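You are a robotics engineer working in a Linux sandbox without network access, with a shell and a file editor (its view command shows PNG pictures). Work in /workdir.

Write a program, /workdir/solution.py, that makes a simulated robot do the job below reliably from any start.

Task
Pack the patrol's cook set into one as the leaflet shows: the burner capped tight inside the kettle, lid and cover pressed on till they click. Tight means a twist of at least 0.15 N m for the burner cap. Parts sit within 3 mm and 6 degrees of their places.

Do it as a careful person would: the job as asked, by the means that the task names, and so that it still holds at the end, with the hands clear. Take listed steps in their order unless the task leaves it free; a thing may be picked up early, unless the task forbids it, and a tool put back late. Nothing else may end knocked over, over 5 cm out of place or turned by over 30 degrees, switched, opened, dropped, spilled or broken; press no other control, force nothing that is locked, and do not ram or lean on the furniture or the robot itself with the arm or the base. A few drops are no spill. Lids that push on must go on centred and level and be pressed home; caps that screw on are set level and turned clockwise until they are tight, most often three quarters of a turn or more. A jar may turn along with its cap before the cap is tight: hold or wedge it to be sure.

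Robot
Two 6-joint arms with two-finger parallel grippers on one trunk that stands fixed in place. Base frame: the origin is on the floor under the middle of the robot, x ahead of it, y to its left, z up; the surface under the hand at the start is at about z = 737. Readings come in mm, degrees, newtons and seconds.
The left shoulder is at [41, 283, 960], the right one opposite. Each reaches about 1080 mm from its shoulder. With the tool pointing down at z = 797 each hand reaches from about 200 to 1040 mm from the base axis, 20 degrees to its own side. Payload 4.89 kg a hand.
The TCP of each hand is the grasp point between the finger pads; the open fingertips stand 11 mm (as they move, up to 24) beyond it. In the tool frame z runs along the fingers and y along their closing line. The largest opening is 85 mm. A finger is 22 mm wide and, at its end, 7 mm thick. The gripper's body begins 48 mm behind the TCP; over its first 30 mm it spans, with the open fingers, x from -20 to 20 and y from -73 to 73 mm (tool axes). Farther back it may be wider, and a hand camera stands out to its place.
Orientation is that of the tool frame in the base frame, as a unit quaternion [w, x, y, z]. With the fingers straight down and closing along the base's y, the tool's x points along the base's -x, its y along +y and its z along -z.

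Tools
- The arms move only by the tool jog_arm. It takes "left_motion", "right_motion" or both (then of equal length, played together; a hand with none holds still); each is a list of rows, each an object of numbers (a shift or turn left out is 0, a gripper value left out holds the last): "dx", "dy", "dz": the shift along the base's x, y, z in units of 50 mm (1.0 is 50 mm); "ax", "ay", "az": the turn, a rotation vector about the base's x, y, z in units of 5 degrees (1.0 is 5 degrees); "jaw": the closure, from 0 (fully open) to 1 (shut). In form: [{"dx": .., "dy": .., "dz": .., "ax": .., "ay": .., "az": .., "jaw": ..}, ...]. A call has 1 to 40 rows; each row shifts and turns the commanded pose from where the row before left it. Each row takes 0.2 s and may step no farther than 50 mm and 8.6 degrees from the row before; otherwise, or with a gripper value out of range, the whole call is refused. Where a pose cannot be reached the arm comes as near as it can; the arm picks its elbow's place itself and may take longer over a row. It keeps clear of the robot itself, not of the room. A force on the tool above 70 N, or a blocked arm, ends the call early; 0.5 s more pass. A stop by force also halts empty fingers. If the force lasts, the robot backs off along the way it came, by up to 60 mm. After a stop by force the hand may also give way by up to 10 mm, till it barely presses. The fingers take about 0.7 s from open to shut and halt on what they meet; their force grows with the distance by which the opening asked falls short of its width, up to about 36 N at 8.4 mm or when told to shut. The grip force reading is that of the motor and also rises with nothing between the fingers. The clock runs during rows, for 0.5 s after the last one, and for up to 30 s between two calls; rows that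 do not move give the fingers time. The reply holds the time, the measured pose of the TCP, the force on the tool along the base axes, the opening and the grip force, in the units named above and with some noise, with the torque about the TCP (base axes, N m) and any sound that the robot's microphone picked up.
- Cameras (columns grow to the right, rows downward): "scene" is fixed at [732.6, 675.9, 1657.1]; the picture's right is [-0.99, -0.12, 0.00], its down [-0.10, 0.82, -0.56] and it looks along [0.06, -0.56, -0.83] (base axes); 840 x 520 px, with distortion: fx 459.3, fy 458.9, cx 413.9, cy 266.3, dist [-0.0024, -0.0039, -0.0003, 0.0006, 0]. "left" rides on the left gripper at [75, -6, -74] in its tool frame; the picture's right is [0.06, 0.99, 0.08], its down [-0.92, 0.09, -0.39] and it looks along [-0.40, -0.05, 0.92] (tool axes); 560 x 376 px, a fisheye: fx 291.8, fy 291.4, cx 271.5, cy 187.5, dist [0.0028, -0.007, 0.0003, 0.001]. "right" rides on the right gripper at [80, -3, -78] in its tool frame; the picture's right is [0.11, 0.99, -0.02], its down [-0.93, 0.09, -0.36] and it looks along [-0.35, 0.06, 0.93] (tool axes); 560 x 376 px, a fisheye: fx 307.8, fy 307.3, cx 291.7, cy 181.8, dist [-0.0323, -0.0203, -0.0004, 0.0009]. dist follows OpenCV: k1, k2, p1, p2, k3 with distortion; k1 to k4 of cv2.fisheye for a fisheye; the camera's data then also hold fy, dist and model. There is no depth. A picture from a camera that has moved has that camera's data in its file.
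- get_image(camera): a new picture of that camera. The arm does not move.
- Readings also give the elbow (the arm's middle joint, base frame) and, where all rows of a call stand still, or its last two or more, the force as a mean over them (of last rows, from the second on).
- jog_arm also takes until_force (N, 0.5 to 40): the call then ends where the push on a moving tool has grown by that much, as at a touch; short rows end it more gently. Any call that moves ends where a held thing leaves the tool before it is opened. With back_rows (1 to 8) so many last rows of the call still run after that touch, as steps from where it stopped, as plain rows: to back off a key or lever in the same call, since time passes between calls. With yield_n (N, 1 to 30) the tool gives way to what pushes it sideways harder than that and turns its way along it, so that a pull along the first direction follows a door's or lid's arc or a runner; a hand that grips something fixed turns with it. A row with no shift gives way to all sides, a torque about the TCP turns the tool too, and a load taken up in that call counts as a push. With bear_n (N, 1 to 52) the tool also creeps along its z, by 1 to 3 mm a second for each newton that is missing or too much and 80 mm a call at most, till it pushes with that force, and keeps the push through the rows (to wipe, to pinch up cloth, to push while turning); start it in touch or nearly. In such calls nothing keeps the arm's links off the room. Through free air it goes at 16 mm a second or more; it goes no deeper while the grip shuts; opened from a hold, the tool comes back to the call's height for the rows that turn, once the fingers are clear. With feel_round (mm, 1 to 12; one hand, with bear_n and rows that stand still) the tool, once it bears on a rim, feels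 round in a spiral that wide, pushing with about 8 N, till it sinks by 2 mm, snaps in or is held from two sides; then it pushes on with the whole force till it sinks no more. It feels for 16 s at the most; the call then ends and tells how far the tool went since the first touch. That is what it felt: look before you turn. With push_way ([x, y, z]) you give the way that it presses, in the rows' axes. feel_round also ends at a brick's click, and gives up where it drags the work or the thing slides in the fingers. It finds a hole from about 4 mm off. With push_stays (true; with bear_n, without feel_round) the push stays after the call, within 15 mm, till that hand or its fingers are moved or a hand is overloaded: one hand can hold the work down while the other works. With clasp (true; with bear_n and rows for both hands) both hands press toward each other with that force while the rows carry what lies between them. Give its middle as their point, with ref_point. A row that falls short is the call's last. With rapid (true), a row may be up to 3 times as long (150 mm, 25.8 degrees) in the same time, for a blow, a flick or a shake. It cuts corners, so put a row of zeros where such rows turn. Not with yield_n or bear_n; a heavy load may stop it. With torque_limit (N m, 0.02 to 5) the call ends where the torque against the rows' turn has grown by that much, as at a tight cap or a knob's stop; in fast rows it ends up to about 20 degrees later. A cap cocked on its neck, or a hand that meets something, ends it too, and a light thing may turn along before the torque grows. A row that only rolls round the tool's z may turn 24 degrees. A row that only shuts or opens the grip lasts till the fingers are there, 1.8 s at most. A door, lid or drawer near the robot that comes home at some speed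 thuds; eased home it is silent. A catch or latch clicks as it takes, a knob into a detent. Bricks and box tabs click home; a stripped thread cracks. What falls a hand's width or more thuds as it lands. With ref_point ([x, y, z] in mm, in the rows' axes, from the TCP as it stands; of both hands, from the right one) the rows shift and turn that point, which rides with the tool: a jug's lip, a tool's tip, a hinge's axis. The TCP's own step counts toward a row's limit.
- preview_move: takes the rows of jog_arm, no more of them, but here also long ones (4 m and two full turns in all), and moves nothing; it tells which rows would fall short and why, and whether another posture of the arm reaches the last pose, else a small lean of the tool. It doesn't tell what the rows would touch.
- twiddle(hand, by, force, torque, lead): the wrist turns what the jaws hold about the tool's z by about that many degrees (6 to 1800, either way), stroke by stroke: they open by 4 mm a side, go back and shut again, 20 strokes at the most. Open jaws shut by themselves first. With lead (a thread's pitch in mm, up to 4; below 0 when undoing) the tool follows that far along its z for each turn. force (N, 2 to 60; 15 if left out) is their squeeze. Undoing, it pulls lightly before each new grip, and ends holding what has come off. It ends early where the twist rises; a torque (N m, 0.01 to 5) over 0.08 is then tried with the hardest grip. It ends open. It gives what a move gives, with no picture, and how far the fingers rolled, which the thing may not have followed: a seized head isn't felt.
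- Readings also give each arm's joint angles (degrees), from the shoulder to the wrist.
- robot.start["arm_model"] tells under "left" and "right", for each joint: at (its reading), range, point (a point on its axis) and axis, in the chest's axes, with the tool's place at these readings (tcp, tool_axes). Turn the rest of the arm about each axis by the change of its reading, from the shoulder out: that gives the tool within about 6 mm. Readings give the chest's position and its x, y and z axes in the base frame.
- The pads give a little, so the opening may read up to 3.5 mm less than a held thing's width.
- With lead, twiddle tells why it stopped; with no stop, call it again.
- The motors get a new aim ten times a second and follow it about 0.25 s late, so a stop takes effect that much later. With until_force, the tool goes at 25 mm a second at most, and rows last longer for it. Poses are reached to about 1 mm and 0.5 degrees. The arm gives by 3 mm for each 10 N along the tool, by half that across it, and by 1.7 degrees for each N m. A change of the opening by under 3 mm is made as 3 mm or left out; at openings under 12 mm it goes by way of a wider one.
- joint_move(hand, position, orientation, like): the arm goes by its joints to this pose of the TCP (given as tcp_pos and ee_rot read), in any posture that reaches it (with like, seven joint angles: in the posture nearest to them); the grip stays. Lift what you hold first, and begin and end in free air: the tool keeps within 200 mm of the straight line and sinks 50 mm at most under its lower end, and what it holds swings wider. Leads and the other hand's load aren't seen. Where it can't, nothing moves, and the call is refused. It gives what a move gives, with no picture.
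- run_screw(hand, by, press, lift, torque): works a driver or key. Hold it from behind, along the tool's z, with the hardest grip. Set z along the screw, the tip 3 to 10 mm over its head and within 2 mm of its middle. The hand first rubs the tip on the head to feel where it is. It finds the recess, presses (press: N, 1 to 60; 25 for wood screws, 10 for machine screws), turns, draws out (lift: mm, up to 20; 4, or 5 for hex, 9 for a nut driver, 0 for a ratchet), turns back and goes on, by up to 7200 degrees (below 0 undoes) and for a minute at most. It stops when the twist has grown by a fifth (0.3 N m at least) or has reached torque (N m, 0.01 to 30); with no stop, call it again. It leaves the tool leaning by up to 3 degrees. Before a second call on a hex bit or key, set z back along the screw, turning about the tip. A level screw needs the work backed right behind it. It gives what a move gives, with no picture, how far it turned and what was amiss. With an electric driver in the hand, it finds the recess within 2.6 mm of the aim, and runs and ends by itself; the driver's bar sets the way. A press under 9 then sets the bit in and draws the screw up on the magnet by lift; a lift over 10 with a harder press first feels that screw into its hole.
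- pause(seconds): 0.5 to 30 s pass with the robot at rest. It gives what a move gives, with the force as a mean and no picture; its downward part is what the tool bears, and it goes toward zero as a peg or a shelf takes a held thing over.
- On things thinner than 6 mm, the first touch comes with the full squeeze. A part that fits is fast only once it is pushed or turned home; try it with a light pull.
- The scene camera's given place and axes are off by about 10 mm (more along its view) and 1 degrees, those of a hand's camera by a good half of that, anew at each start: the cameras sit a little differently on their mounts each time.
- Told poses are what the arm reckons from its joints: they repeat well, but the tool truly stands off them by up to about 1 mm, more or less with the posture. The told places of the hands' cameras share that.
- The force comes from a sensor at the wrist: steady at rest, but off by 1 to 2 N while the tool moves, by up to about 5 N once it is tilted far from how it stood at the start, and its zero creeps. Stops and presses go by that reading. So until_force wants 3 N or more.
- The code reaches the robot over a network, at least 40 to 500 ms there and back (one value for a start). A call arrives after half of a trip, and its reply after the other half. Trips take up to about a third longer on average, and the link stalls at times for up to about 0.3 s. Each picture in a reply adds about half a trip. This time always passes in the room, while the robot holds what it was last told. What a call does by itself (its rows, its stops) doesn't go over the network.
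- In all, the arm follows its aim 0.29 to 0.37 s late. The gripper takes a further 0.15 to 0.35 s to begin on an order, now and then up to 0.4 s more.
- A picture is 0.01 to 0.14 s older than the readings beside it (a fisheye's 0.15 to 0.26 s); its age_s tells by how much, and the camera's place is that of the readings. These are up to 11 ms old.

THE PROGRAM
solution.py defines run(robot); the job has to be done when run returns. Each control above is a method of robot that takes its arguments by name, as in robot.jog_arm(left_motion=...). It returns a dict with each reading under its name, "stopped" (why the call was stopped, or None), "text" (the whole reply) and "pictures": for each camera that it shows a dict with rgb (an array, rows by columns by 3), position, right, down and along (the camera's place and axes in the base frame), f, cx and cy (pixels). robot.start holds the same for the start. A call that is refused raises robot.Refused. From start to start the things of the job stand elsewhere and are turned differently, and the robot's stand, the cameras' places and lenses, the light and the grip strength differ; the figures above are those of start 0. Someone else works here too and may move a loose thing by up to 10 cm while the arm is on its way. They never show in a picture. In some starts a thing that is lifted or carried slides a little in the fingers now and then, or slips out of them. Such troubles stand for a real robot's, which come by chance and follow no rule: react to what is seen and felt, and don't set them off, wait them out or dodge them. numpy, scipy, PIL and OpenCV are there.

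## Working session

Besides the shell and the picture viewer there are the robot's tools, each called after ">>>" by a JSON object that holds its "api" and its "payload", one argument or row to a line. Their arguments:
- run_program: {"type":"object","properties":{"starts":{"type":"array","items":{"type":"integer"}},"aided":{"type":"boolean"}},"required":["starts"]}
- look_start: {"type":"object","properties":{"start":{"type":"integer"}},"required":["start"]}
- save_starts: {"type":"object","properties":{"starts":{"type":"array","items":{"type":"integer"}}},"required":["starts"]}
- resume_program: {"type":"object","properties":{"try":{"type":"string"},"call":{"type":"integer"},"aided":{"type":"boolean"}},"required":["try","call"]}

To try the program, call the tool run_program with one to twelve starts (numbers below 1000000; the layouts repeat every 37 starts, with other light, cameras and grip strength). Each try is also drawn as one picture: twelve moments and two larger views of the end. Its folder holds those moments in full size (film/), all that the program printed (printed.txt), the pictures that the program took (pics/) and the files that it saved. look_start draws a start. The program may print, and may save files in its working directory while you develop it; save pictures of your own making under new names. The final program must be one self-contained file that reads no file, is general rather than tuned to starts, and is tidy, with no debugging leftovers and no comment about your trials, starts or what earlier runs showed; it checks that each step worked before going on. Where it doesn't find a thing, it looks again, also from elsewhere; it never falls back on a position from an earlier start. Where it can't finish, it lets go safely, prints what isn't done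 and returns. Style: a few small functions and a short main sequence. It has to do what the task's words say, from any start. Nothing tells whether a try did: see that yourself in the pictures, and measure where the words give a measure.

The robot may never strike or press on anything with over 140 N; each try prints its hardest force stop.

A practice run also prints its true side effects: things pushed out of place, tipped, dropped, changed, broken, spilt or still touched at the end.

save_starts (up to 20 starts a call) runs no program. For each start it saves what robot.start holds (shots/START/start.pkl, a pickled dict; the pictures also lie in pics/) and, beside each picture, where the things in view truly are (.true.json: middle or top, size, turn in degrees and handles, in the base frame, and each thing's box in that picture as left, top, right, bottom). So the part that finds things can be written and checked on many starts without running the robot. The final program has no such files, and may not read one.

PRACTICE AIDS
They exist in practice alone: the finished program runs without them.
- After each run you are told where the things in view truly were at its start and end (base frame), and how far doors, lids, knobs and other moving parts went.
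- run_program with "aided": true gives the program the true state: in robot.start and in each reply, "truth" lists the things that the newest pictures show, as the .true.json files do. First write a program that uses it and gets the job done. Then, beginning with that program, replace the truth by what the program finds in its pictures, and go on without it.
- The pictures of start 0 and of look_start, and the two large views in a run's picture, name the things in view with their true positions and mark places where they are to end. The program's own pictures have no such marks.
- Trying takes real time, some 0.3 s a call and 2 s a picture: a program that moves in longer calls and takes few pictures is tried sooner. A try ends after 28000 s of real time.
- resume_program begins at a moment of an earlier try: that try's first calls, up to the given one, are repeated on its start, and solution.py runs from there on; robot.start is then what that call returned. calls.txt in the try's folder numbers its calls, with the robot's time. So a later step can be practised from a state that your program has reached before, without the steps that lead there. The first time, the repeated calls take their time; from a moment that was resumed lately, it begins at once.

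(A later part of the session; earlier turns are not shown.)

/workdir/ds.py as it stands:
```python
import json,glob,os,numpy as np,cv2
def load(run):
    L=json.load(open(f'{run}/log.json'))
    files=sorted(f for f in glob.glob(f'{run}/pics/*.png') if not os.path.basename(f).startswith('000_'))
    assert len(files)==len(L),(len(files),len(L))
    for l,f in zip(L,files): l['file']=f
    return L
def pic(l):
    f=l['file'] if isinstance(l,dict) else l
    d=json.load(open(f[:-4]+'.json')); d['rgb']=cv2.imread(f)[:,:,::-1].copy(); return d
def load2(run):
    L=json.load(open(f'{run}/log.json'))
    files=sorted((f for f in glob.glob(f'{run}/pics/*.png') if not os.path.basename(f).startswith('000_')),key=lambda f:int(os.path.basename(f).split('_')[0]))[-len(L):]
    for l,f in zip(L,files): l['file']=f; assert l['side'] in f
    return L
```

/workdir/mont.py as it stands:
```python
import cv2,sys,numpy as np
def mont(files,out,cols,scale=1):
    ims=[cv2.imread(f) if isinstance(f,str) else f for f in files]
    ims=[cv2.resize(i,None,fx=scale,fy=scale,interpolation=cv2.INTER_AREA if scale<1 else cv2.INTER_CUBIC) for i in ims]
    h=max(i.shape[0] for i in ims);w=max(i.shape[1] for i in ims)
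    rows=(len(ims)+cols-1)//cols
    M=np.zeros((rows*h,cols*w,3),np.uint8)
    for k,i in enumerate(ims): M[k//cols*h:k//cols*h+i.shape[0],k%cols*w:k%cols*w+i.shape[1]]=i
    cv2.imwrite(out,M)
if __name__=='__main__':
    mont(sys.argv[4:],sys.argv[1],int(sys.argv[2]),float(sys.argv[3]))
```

View /workdir/v/m.png

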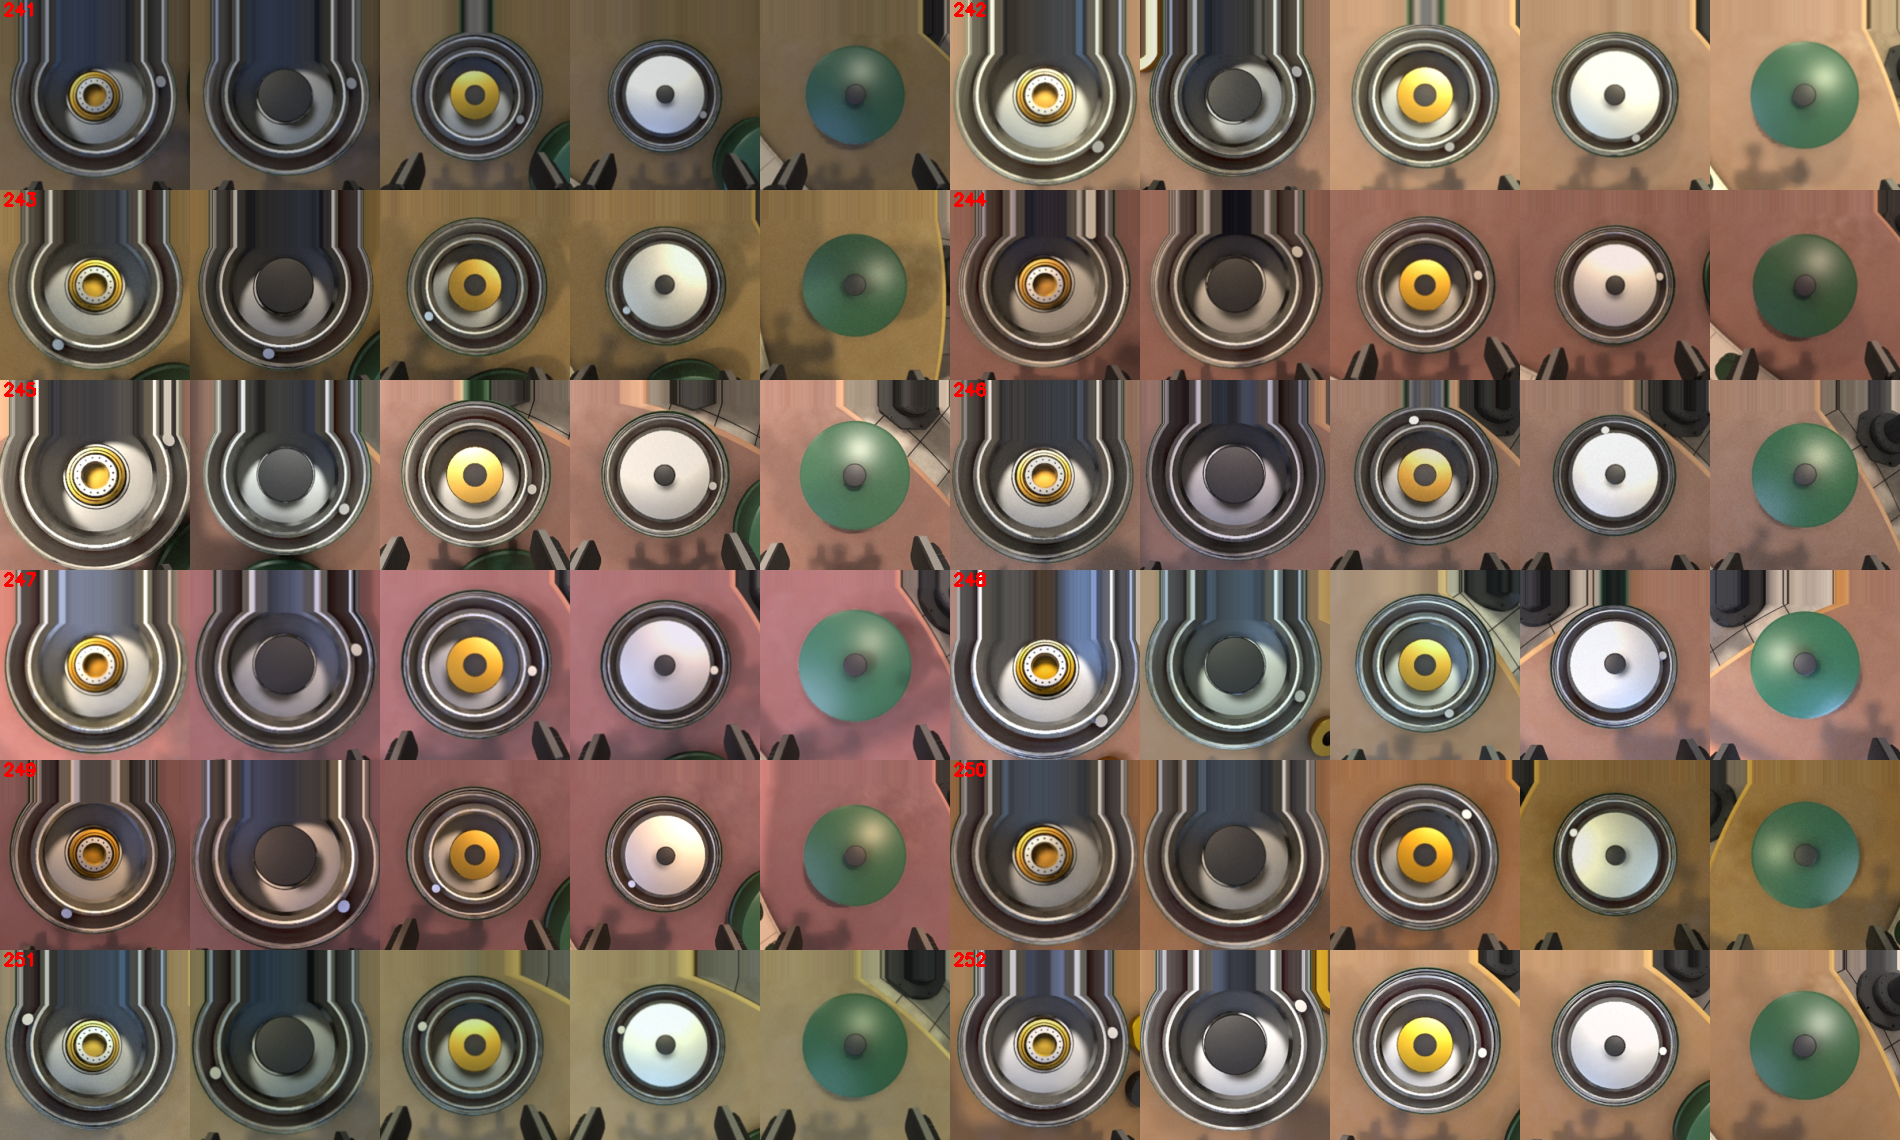

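View /workdir/runs/108_start248/film.png

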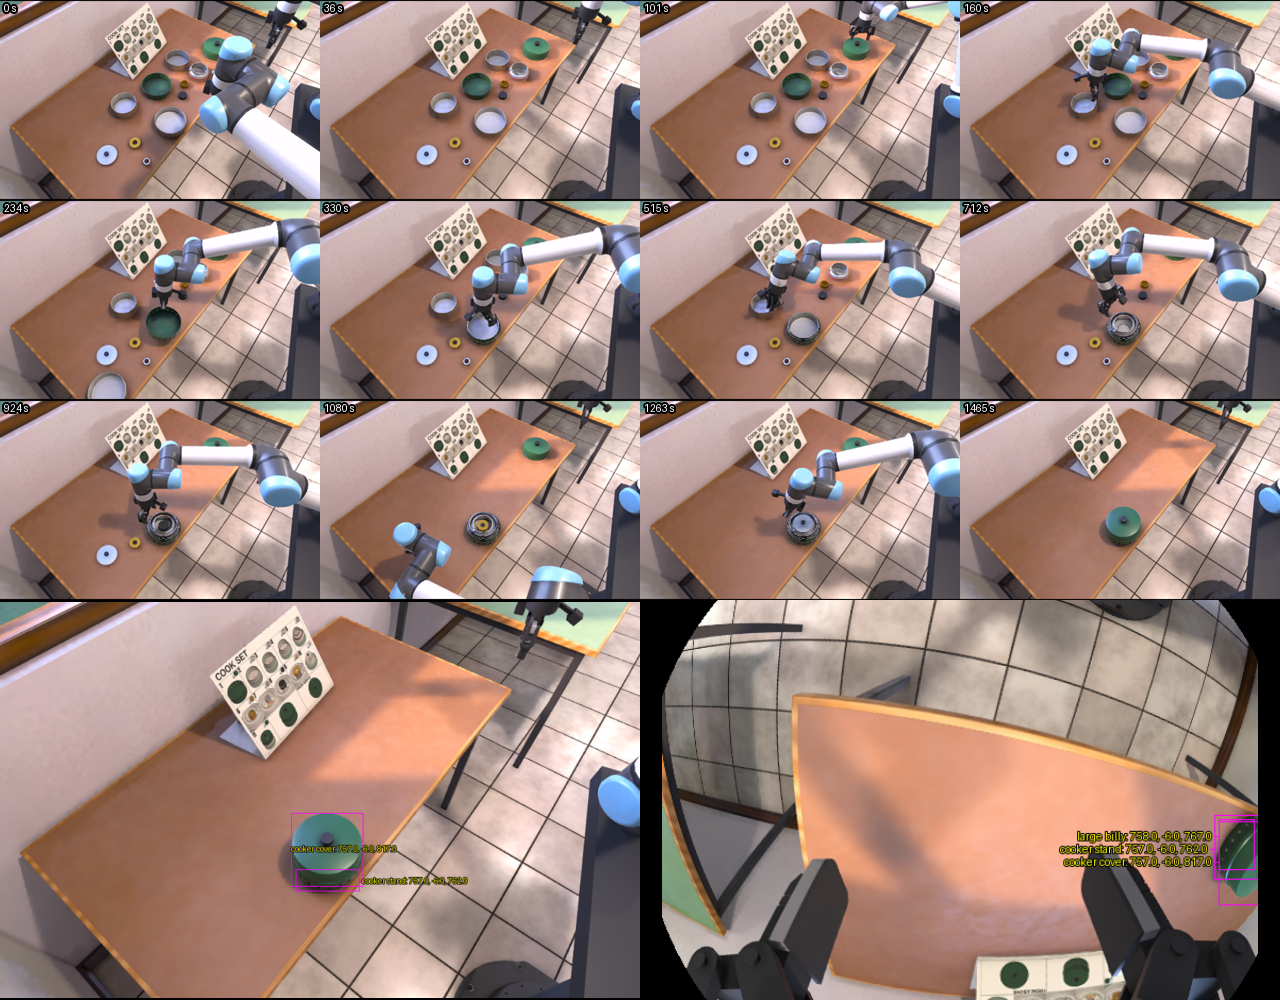

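>>> {"api": "run_program", "payload": {
  "starts": [253,254,255,256,257,258,259,260,261,262,263,264]
}}

```text
start 253: the program ran to its end; ended at 1256 s after 525 calls; force stops 0; side effects: none; picture: runs/109_start253/film.png
truly, at the start (base frame, mm): cooker stand middle [802.0, 46.0, 767.0], turned -94.0 degrees; large billy middle [676.0, -391.0, 769.0], turned -78.0 degrees; medium billy middle [822.0, -156.0, 771.0], turned 156.0 degrees; small billy middle [610.0, -154.0, 773.0], turned -170.0 degrees; camp kettle middle [590.0, 247.0, 773.0], turned 20.0 degrees; spirit burner middle [557.0, 397.0, 756.0], turned -69.0 degrees; flame ring middle [668.0, 576.0, 752.0], turned -101.0 degrees; simmer ring middle [539.0, 32.0, 751.0], turned -19.0 degrees; burner cap middle [683.0, 15.0, 754.0], turned 35.0 degrees; camp kettle lid middle [810.0, 393.0, 755.0], turned 93.0 degrees; cooker cover middle [755.0, 252.0, 780.0], turned -71.0 degrees
truly, at the end (base frame, mm): cooker stand middle [803.0, 18.0, 767.0], turned -96.0 degrees; large billy middle [802.0, 18.0, 773.0], turned -48.0 degrees; cooker cover middle [803.0, 18.0, 821.0], turned -88.0 degrees
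kettle: the kettle was not where it had been; trying again

start 254: the program ran to its end; ended at 1244 s after 563 calls; force stops 0; side effects: none; picture: runs/109_start254/film.png
truly, at the start (base frame, mm): cooker stand middle [822.0, 63.0, 758.0], turned -177.0 degrees; large billy middle [806.0, -417.0, 760.0], turned -95.0 degrees; medium billy middle [786.0, -191.0, 761.0], turned -172.0 degrees; small billy middle [591.0, -170.0, 763.0], turned -67.0 degrees; camp kettle middle [588.0, 177.0, 763.0], turned 72.0 degrees; spirit burner middle [555.0, -2.0, 746.0], turned 78.0 degrees; flame ring middle [633.0, -2.0, 742.0], turned -19.0 degrees; simmer ring middle [617.0, 482.0, 740.0], turned 51.0 degrees; burner cap middle [608.0, 304.0, 743.0], turned 21.0 degrees; camp kettle lid middle [743.0, 444.0, 744.0], turned -104.0 degrees; cooker cover middle [776.0, 273.0, 771.0], turned -84.0 degrees
truly, at the end (base frame, mm): cooker stand middle [770.0, 4.0, 758.0], turned 177.0 degrees; large billy middle [770.0, 4.0, 763.0], turned -63.0 degrees; cooker cover middle [770.0, 4.0, 814.0], turned -104.0 degrees

start 255: the program ran to its end; ended at 1409 s after 703 calls; force stops 0; side effects: none; picture: runs/109_start255/film.png
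truly, at the start (base frame, mm): cooker stand middle [824.0, -61.0, 772.0], turned -115.0 degrees; large billy middle [624.0, -481.0, 774.0], turned -106.0 degrees; medium billy middle [714.0, 143.0, 776.0], turned -27.0 degrees; small billy middle [670.0, -279.0, 778.0], turned 10.0 degrees; camp kettle middle [862.0, -327.0, 778.0], turned 30.0 degrees; spirit burner middle [634.0, -34.0, 761.0], turned 133.0 degrees; flame ring middle [657.0, -101.0, 757.0], turned -140.0 degrees; simmer ring middle [695.0, 370.0, 755.0], turned 167.0 degrees; burner cap middle [729.0, 283.0, 758.0], turned -15.0 degrees; camp kettle lid middle [841.0, 361.0, 760.0], turned -33.0 degrees; cooker cover middle [883.0, 119.0, 785.0], turned -83.0 degrees
truly, at the end (base frame, mm): cooker stand middle [773.0, -41.0, 772.0], turned -115.0 degrees; large billy middle [774.0, -42.0, 778.0], turned -68.0 degrees; cooker cover middle [773.0, -41.0, 825.0], turned -95.0 degrees
stand: it has moved; trying again
stand: the stand was not where it had been; trying again
large billy: stopped in row 6 (right hand): the held thing left the tool; the commanded pose is now the measured one; trying again
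large billy: the large billy was not where it had been; trying again
medium billy: stopped in row 6 (left hand): the held thing left the tool; the commanded pose is now the measured one; trying again
medium billy: the medium billy was not where it had been; trying again

start 256: the program ran to its end; ended at 1344 s after 616 calls; force stops 0; side effects: none; picture: runs/109_start256/film.png
truly, at the start (base frame, mm): cooker stand middle [816.0, 153.0, 764.0], turned -87.0 degrees; large billy middle [952.0, -80.0, 766.0], turned -66.0 degrees; medium billy middle [809.0, -263.0, 768.0], turned 82.0 degrees; small billy middle [720.0, -87.0, 770.0], turned -67.0 degrees; camp kettle middle [627.0, 316.0, 770.0], turned 84.0 degrees; spirit burner middle [524.0, 523.0, 753.0], turned -66.0 degrees; flame ring middle [959.0, 252.0, 750.0], turned -76.0 degrees; simmer ring middle [544.0, 433.0, 748.0], turned -161.0 degrees; burner cap middle [636.0, 96.0, 751.0], turned -110.0 degrees; camp kettle lid middle [647.0, 606.0, 752.0], turned 180.0 degrees; cooker cover middle [810.0, 435.0, 777.0], turned -75.0 degrees
truly, at the end (base frame, mm): cooker stand middle [773.0, 72.0, 764.0], turned -93.0 degrees; large billy middle [772.0, 71.0, 770.0], turned -54.0 degrees; cooker cover middle [773.0, 72.0, 818.0], turned -103.0 degrees

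start 257: the program ran to its end; ended at 1316 s after 597 calls; force stops 0; side effects: none; picture: runs/109_start257/film.png
truly, at the start (base frame, mm): cooker stand middle [867.0, 30.0, 759.0], turned -91.0 degrees; large billy middle [770.0, -137.0, 761.0], turned -76.0 degrees; medium billy middle [946.0, -127.0, 762.0], turned -45.0 degrees; small billy middle [891.0, -361.0, 764.0], turned -79.0 degrees; camp kettle middle [881.0, 274.0, 764.0], turned 58.0 degrees; spirit burner middle [763.0, 494.0, 747.0], turned 137.0 degrees; flame ring middle [706.0, 36.0, 744.0], turned -118.0 degrees; simmer ring middle [723.0, -29.0, 742.0], turned 51.0 degrees; burner cap middle [624.0, 374.0, 745.0], turned 141.0 degrees; camp kettle lid middle [890.0, 419.0, 746.0], turned -132.0 degrees; cooker cover middle [698.0, 244.0, 772.0], turned -75.0 degrees
truly, at the end (base frame, mm): cooker stand middle [698.0, 159.0, 759.0], turned -63.0 degrees; large billy middle [699.0, 159.0, 764.0], turned -55.0 degrees; cooker cover middle [698.0, 159.0, 813.0], turned -78.0 degrees
kettle: stopped in row 5 (left hand): the held thing left the tool; the commanded pose is now the measured one; trying again
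kettle: it has moved; trying again

start 258: the program ran to its end; ended at 1542 s after 670 calls; force stops 0; side effects: none; picture: runs/109_start258/film.png
truly, at the start (base frame, mm): cooker stand middle [875.0, -165.0, 769.0], turned 152.0 degrees; large billy middle [663.0, -351.0, 771.0], turned -97.0 degrees; medium billy middle [825.0, -540.0, 773.0], turned -24.0 degrees; small billy middle [831.0, -368.0, 775.0], turned 46.0 degrees; camp kettle middle [722.0, 20.0, 775.0], turned -97.0 degrees; spirit burner middle [744.0, 203.0, 758.0], turned 87.0 degrees; flame ring middle [836.0, 26.0, 754.0], turned -19.0 degrees; simmer ring middle [865.0, 123.0, 752.0], turned -167.0 degrees; burner cap middle [662.0, -161.0, 755.0], turned -174.0 degrees; camp kettle lid middle [826.0, 297.0, 756.0], turned -118.0 degrees; cooker cover middle [997.0, 76.0, 782.0], turned -106.0 degrees
truly, at the end (base frame, mm): cooker stand middle [706.0, -157.0, 769.0], turned 154.0 degrees; large billy middle [707.0, -156.0, 775.0], turned -81.0 degrees; cooker cover middle [706.0, -157.0, 822.0], turned -127.0 degrees
stand: it has moved; trying again
stand: the cap was not where it had been; trying again
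cover: stopped in row 12 (left hand): the held thing left the tool; the commanded pose is now the measured one; trying again
cover: the cover was not where it had been; trying again

start 259: the program ran to its end; ended at 1181 s after 573 calls; force stops 0; side effects: none; picture: runs/109_start259/film.png
truly, at the start (base frame, mm): cooker stand middle [830.0, -123.0, 762.0], turned 174.0 degrees; large billy middle [593.0, -305.0, 764.0], turned -10.0 degrees; medium billy middle [785.0, -321.0, 766.0], turned 9.0 degrees; small billy middle [608.0, -480.0, 768.0], turned -108.0 degrees; camp kettle middle [685.0, 145.0, 768.0], turned 54.0 degrees; spirit burner middle [810.0, 271.0, 750.0], turned 155.0 degrees; flame ring middle [607.0, 44.0, 746.0], turned 73.0 degrees; simmer ring middle [651.0, 293.0, 744.0], turned -120.0 degrees; burner cap middle [634.0, -87.0, 747.0], turned 114.0 degrees; camp kettle lid middle [864.0, 445.0, 749.0], turned -135.0 degrees; cooker cover middle [897.0, 126.0, 775.0], turned -99.0 degrees
truly, at the end (base frame, mm): cooker stand middle [757.0, -20.0, 762.0], turned -177.0 degrees; large billy middle [758.0, -20.0, 768.0], turned 13.0 degrees; cooker cover middle [757.0, -20.0, 818.0], turned -112.0 degrees

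start 260: the program ran to its end; ended at 1367 s after 643 calls; force stops 0; side effects: none; picture: runs/109_start260/film.png
truly, at the start (base frame, mm): cooker stand middle [825.0, -261.0, 761.0], turned 163.0 degrees; large billy middle [668.0, -42.0, 763.0], turned -96.0 degrees; medium billy middle [797.0, -441.0, 765.0], turned 174.0 degrees; small billy middle [573.0, -434.0, 767.0], turned -69.0 degrees; camp kettle middle [651.0, -672.0, 767.0], turned -1.0 degrees; spirit burner middle [607.0, 191.0, 749.0], turned 55.0 degrees; flame ring middle [655.0, -197.0, 746.0], turned 63.0 degrees; simmer ring middle [746.0, 135.0, 744.0], turned -59.0 degrees; burner cap middle [879.0, -138.0, 747.0], turned -121.0 degrees; camp kettle lid middle [926.0, 213.0, 748.0], turned 75.0 degrees; cooker cover middle [841.0, 2.0, 774.0], turned -109.0 degrees
truly, at the end (base frame, mm): cooker stand middle [580.0, -214.0, 761.0], turned 168.0 degrees; large billy middle [578.0, -215.0, 767.0], turned -107.0 degrees; cooker cover middle [580.0, -214.0, 816.0], turned -131.0 degrees
medium billy: stopped in row 7 (right hand): the held thing left the tool; the commanded pose is now the measured one; trying again
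medium billy: the medium billy was not where it had been; trying again

start 261: the program ran to its end; ended at 1321 s after 672 calls; force stops 0; side effects: none; picture: runs/109_start261/film.png
truly, at the start (base frame, mm): cooker stand middle [780.0, -187.0, 759.0], turned -113.0 degrees; large billy middle [749.0, -401.0, 761.0], turned -92.0 degrees; medium billy middle [573.0, -368.0, 763.0], turned 66.0 degrees; small billy middle [612.0, 16.0, 765.0], turned -91.0 degrees; camp kettle middle [661.0, -565.0, 765.0], turned -12.0 degrees; spirit burner middle [648.0, -255.0, 748.0], turned 151.0 degrees; flame ring middle [1002.0, 139.0, 744.0], turned -132.0 degrees; simmer ring middle [559.0, -230.0, 743.0], turned 158.0 degrees; burner cap middle [610.0, 175.0, 746.0], turned -37.0 degrees; camp kettle lid middle [733.0, 226.0, 747.0], turned -100.0 degrees; cooker cover middle [782.0, 39.0, 772.0], turned -88.0 degrees
truly, at the end (base frame, mm): cooker stand middle [647.0, -111.0, 759.0], turned -107.0 degrees; large billy middle [647.0, -110.0, 765.0], turned -66.0 degrees; cooker cover middle [647.0, -111.0, 814.0], turned -102.0 degrees
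stand: the small billy was not where it had been; trying again
small billy: stopped in row 5 (left hand): the held thing left the tool; the commanded pose is now the measured one; trying again

start 262: the program ran to its end; ended at 1192 s after 635 calls; force stops 0; side effects: none; picture: runs/109_start262/film.png
truly, at the start (base frame, mm): cooker stand middle [790.0, 67.0, 770.0], turned 9.0 degrees; large billy middle [890.0, -166.0, 772.0], turned 96.0 degrees; medium billy middle [808.0, -398.0, 774.0], turned -14.0 degrees; small billy middle [623.0, -188.0, 776.0], turned 127.0 degrees; camp kettle middle [563.0, 193.0, 776.0], turned -83.0 degrees; spirit burner middle [584.0, 326.0, 759.0], turned -135.0 degrees; flame ring middle [618.0, 84.0, 755.0], turned 66.0 degrees; simmer ring middle [551.0, 525.0, 753.0], turned -75.0 degrees; burner cap middle [620.0, -42.0, 756.0], turned -10.0 degrees; camp kettle lid middle [684.0, 548.0, 757.0], turned 39.0 degrees; cooker cover middle [734.0, 332.0, 784.0], turned -86.0 degrees
truly, at the end (base frame, mm): cooker stand middle [757.0, -5.0, 771.0], turned 13.0 degrees; large billy middle [756.0, -4.0, 776.0], turned 109.0 degrees; cooker cover middle [757.0, -5.0, 826.0], turned -118.0 degrees
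stand: it has moved; trying again
stand: the stand was not where it had been; trying again
cover: stopped in row 14 (left hand): the held thing left the tool; the commanded pose is now the measured one; trying again
cover: the cover was not where it had been; trying again

start 263: the program ran to its end; ended at 1319 s after 651 calls; force stops 0; side effects: none; picture: runs/109_start263/film.png
truly, at the start (base frame, mm): cooker stand middle [830.0, 44.0, 757.0], turned -82.0 degrees; large billy middle [651.0, -156.0, 759.0], turned -90.0 degrees; medium billy middle [876.0, -165.0, 761.0], turned -118.0 degrees; small billy middle [861.0, 283.0, 763.0], turned -1.0 degrees; camp kettle middle [639.0, 243.0, 763.0], turned 109.0 degrees; spirit burner middle [625.0, 55.0, 745.0], turned -96.0 degrees; flame ring middle [657.0, 347.0, 741.0], turned -8.0 degrees; simmer ring middle [694.0, 460.0, 739.0], turned -73.0 degrees; burner cap middle [669.0, -32.0, 742.0], turned -157.0 degrees; camp kettle lid middle [849.0, 495.0, 744.0], turned -39.0 degrees; cooker cover middle [806.0, -478.0, 771.0], turned -112.0 degrees
truly, at the end (base frame, mm): cooker stand middle [806.0, 12.0, 757.0], turned -85.0 degrees; large billy middle [805.0, 13.0, 763.0], turned -77.0 degrees; medium billy middle [806.0, 12.0, 769.0], turned -111.0 degrees; small billy middle [806.0, 12.0, 775.0], turned -24.0 degrees; camp kettle middle [806.0, 13.0, 779.0], turned 94.0 degrees; camp kettle lid middle [806.0, 13.0, 815.0], turned -73.0 degrees; cooker cover middle [806.0, 12.0, 814.0], turned -76.0 degrees
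stand: the large billy was not where it had been; trying again
simmer ring: stopped in row 14 (left hand): the held thing left the tool; the commanded pose is now the measured one; trying again

start 264: the program ran to its end; ended at 1350 s after 646 calls; force stops 0; side effects: none; picture: runs/109_start264/film.png
truly, at the start (base frame, mm): cooker stand middle [893.0, 184.0, 770.0], turned -169.0 degrees; large billy middle [642.0, 226.0, 771.0], turned -88.0 degrees; medium billy middle [749.0, -134.0, 773.0], turned -167.0 degrees; small billy middle [838.0, -273.0, 775.0], turned 162.0 degrees; camp kettle middle [793.0, 364.0, 775.0], turned 95.0 degrees; spirit burner middle [501.0, 527.0, 758.0], turned -176.0 degrees; flame ring middle [733.0, 150.0, 755.0], turned -95.0 degrees; simmer ring middle [751.0, 64.0, 753.0], turned 83.0 degrees; burner cap middle [612.0, 415.0, 756.0], turned -84.0 degrees; camp kettle lid middle [718.0, 506.0, 757.0], turned -42.0 degrees; cooker cover middle [925.0, -71.0, 782.0], turned -64.0 degrees
truly, at the end (base frame, mm): cooker stand middle [684.0, 33.0, 770.0], turned 177.0 degrees; large billy middle [683.0, 33.0, 775.0], turned -103.0 degrees; medium billy middle [684.0, 33.0, 781.0], turned -155.0 degrees; small billy middle [683.0, 33.0, 786.0], turned -173.0 degrees; camp kettle middle [683.0, 32.0, 790.0], turned 63.0 degrees; camp kettle lid middle [683.0, 32.0, 824.0], turned -82.0 degrees; cooker cover middle [684.0, 33.0, 823.0], turned -52.0 degrees
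stand: the cover was not where it had been; trying again
kettle: the fingers met something; trying again
```

```bash
cd /workdir && timeout 575 python audit.py 109
```

```text
109_start253 scale 0.966 cover-stand z should be 53.1 | large 0.6 medium 0.7 small 0.5 lid 0.7 | simmer 0.2 (abs 0.6) cap 0.3 (abs 0.9) flame 0.8
109_start254 scale 1.032 cover-stand z should be 56.7 | large 0.2 medium 0.8 small 0.9 lid 0.2 | simmer 0.6 (abs 0.7) cap 0.5 (abs 0.6) flame 0.4
109_start255 scale 0.962 cover-stand z should be 52.9 | large 1.0 medium 0.6 small 0.6 lid 1.0 | simmer 0.5 (abs 1.1) cap 0.8 (abs 1.8) flame 0.5
109_start256 scale 0.963 cover-stand z should be 53.0 | large 0.8 medium 1.0 small 0.6 lid 0.9 | simmer 0.5 (abs 1.4) cap 0.7 (abs 1.5) flame 0.9
109_start257 scale 0.978 cover-stand z should be 53.8 | large 0.9 medium 0.5 small 0.8 lid 0.7 | simmer 0.5 (abs 0.7) cap 0.6 (abs 0.8) flame 0.8
109_start258 scale 0.965 cover-stand z should be 53.1 | large 0.7 medium 0.5 small 0.8 lid 0.8 | simmer 0.1 (abs 0.9) cap 0.6 (abs 1.0) flame 0.7
109_start259 scale 1.013 cover-stand z should be 55.7 | large 0.5 medium 0.3 small 0.5 lid 0.5 | simmer 0.6 (abs 0.8) cap 0.4 (abs 0.5) flame 1.2
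109_start260 scale 0.993 cover-stand z should be 54.6 | large 1.4 medium 0.3 small 1.1 lid 0.6 | simmer 0.6 (abs 0.9) cap 1.8 (abs 1.2) flame 1.4
109_start261 scale 0.977 cover-stand z should be 53.7 | large 0.9 medium 0.9 small 0.4 lid 0.4 | simmer 0.3 (abs 0.2) cap 0.9 (abs 1.2) flame 0.2
109_start262 scale 1.006 cover-stand z should be 55.3 | large 0.8 medium 0.5 small 0.4 lid 0.6 | simmer 0.5 (abs 1.1) cap 1.1 (abs 1.7) flame 0.6
109_start263 scale 1.027 cover-stand z should be 56.5 | large 0.4 medium 0.6 small 0.9 lid 0.9 | simmer 0.5 (abs 1.2) cap 0.4 (abs 1.3) flame 0.8
109_start264 scale 0.967 cover-stand z should be 53.2 | large 0.0 medium 0.8 small 0.6 lid 0.2 | simmer 0.4 (abs 0.2) cap 0.9 (abs 0.8) flame 0.3
```

View /workdir/v/m.png

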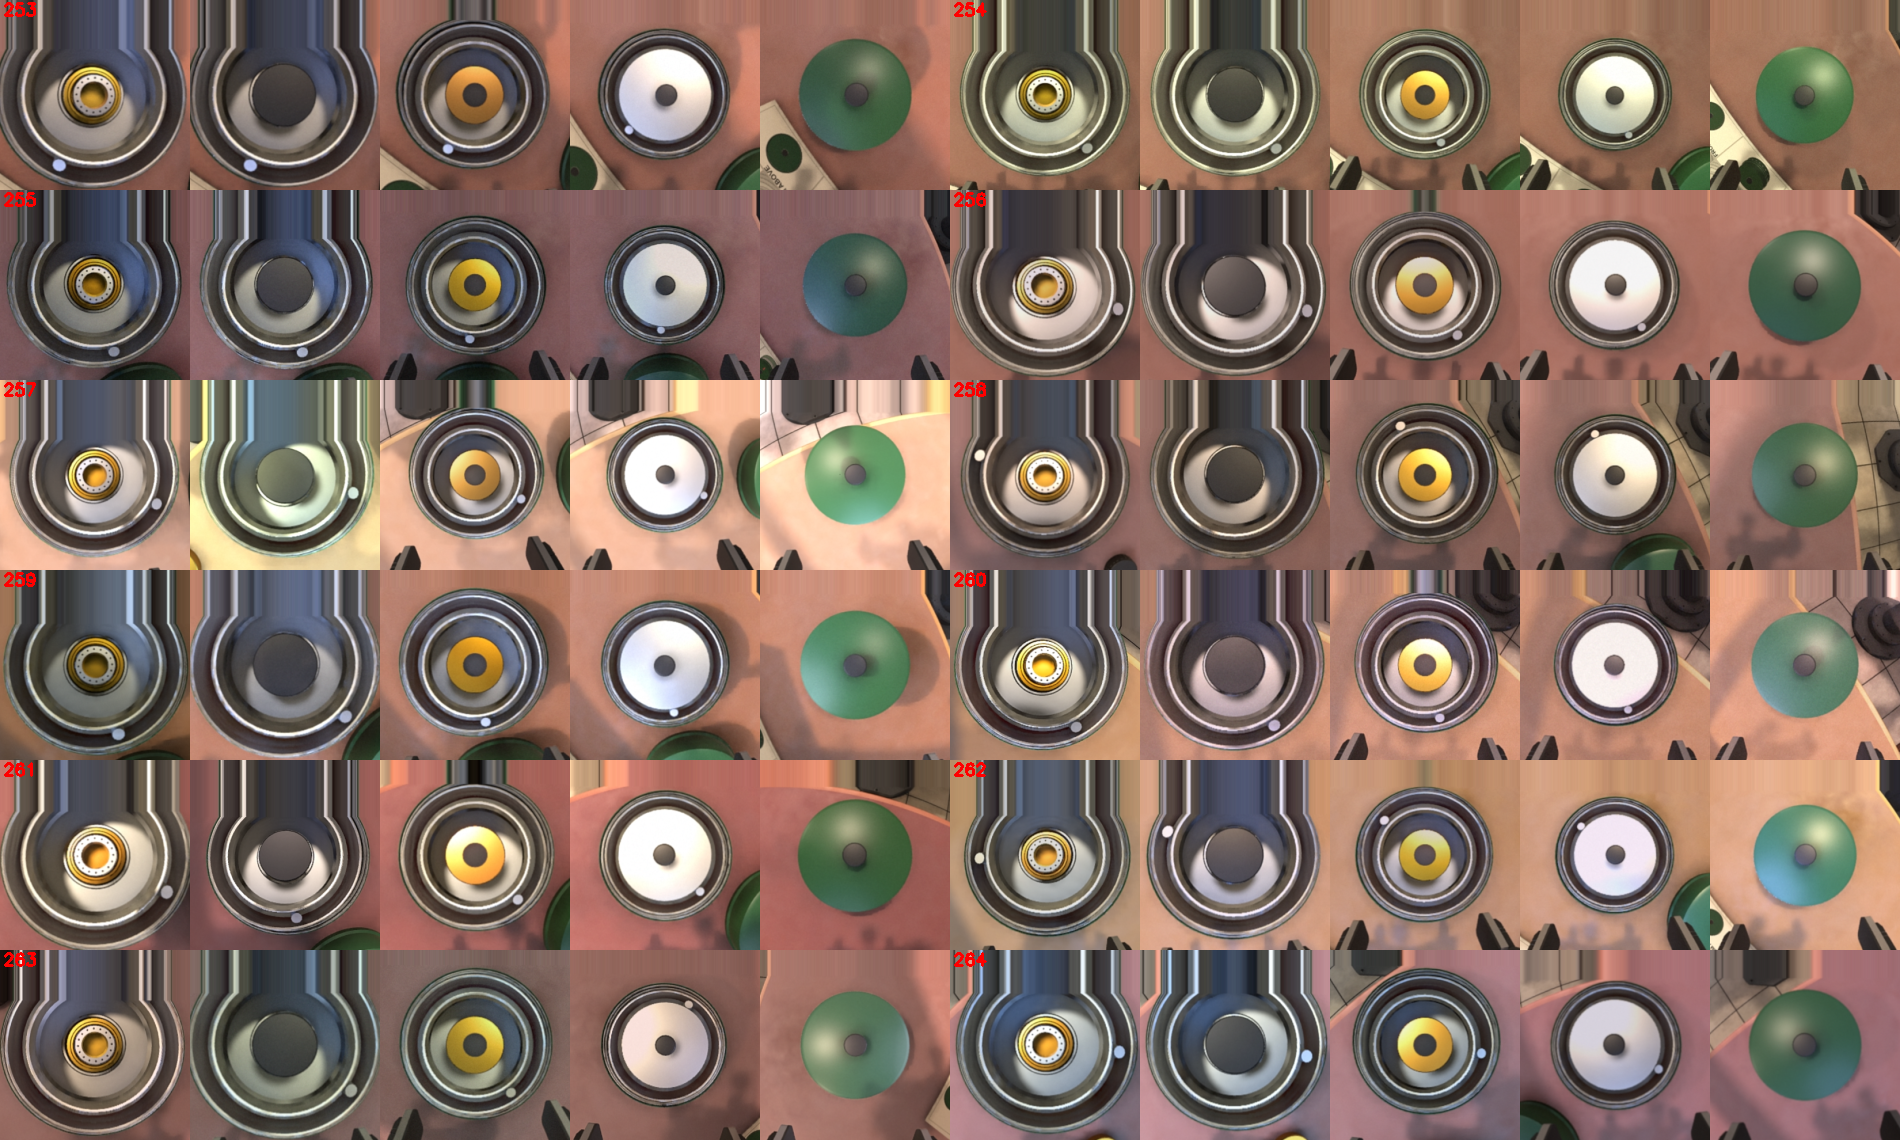

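```bash
cd /workdir && ls runs/109_start264; head -5 runs/109_start264/calls.txt; wc -l runs/109_start264/calls.txt; grep -c . runs/109_start264/printed.txt; sed -n 195,290p runs/109_start264/calls.txt | cut -c1-200
```

```text
calls.txt
film
film.png
pics
printed.txt
solution.py
1 3.6 s jog_arm
2 6.3 s jog_arm
3 6.5 s get_image
4 8.7 s jog_arm
5 8.9 s get_image
646 runs/109_start264/calls.txt
2
195 453.8 s jog_arm
196 455.9 s jog_arm
197 458.0 s jog_arm
198 459.5 s jog_arm
199 461.8 s jog_arm
200 462.0 s get_image
201 466.8 s jog_arm
202 472.1 s jog_arm
203 472.3 s get_image
204 476.1 s jog_arm
205 476.3 s get_image
206 480.1 s jog_arm
207 480.2 s get_image
208 484.0 s jog_arm
209 484.2 s get_image
210 486.3 s jog_arm
211 490.6 s jog_arm
212 494.7 s jog_arm
213 494.9 s get_image
214 497.7 s jog_arm
215 497.9 s get_image
216 501.3 s jog_arm
217 501.5 s get_image
218 504.6 s jog_arm
219 506.1 s jog_arm
220 507.5 s jog_arm
221 509.0 s jog_arm
222 510.5 s jog_arm
223 512.0 s jog_arm
224 512.2 s get_image
225 514.8 s jog_arm
226 516.3 s jog_arm
227 518.6 s jog_arm
228 518.8 s get_image
229 525.2 s jog_arm
230 525.4 s get_image
231 525.7 s get_image
232 534.3 s jog_arm
233 535.8 s jog_arm
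234 537.7 s jog_arm
235 539.8 s jog_arm
236 542.0 s jog_arm
237 542.2 s get_image
238 543.9 s jog_arm
239 548.6 s jog_arm
240 553.8 s jog_arm
241 554.0 s get_image
242 557.8 s jog_arm
243 558.0 s get_image
244 561.8 s jog_arm
245 562.0 s get_image
246 565.8 s jog_arm
247 566.0 s get_image
248 568.9 s jog_arm
249 570.4 s jog_arm
250 571.9 s jog_arm
251 573.4 s jog_arm
252 574.9 s jog_arm
253 576.3 s jog_arm
254 577.8 s jog_arm
255 581.3 s jog_arm
256 582.8 s jog_arm
257 591.7 s jog_arm
258 592.7 s jog_arm
259 592.9 s get_image
260 596.7 s jog_arm
261 596.9 s get_image
262 600.7 s jog_arm
263 600.9 s get_image
264 604.7 s jog_arm
265 604.9 s get_image
266 609.9 s jog_arm
267 610.0 s get_image
268 612.9 s jog_arm
269 613.1 s get_image
270 616.5 s jog_arm
271 616.8 s get_image
272 618.8 s jog_arm
273 620.2 s jog_arm
274 621.7 s jog_arm
275 623.2 s jog_arm
276 624.7 s jog_arm
277 626.2 s jog_arm
278 627.7 s jog_arm
279 627.9 s get_image
280 630.0 s jog_arm
281 632.1 s jog_arm
282 634.6 s jog_arm
283 636.1 s jog_arm
284 639.2 s jog_arm
285 639.4 s get_image
286 643.1 s jog_arm
287 648.1 s jog_arm
288 648.3 s get_image
289 653.2 s jog_arm
290 658.1 s jog_arm
```

```bash
cd /workdir && ls runs/109_start264/pics | sort -n | awk -F_ '$1>268 && $1<305' | grep png; ls runs/109_start264/pics | wc -l;  ls runs/109_start264/pics | sort -n | tail -3; head -279 runs/109_start264/calls.txt | grep -c get_image
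```

```text
275_right.png
279_left.png
281_left.png
283_left.png
286_left.png
298_left.png
301_left.png
303_left.png
358
673_right.png
700_right.json
700_right.png
94
```

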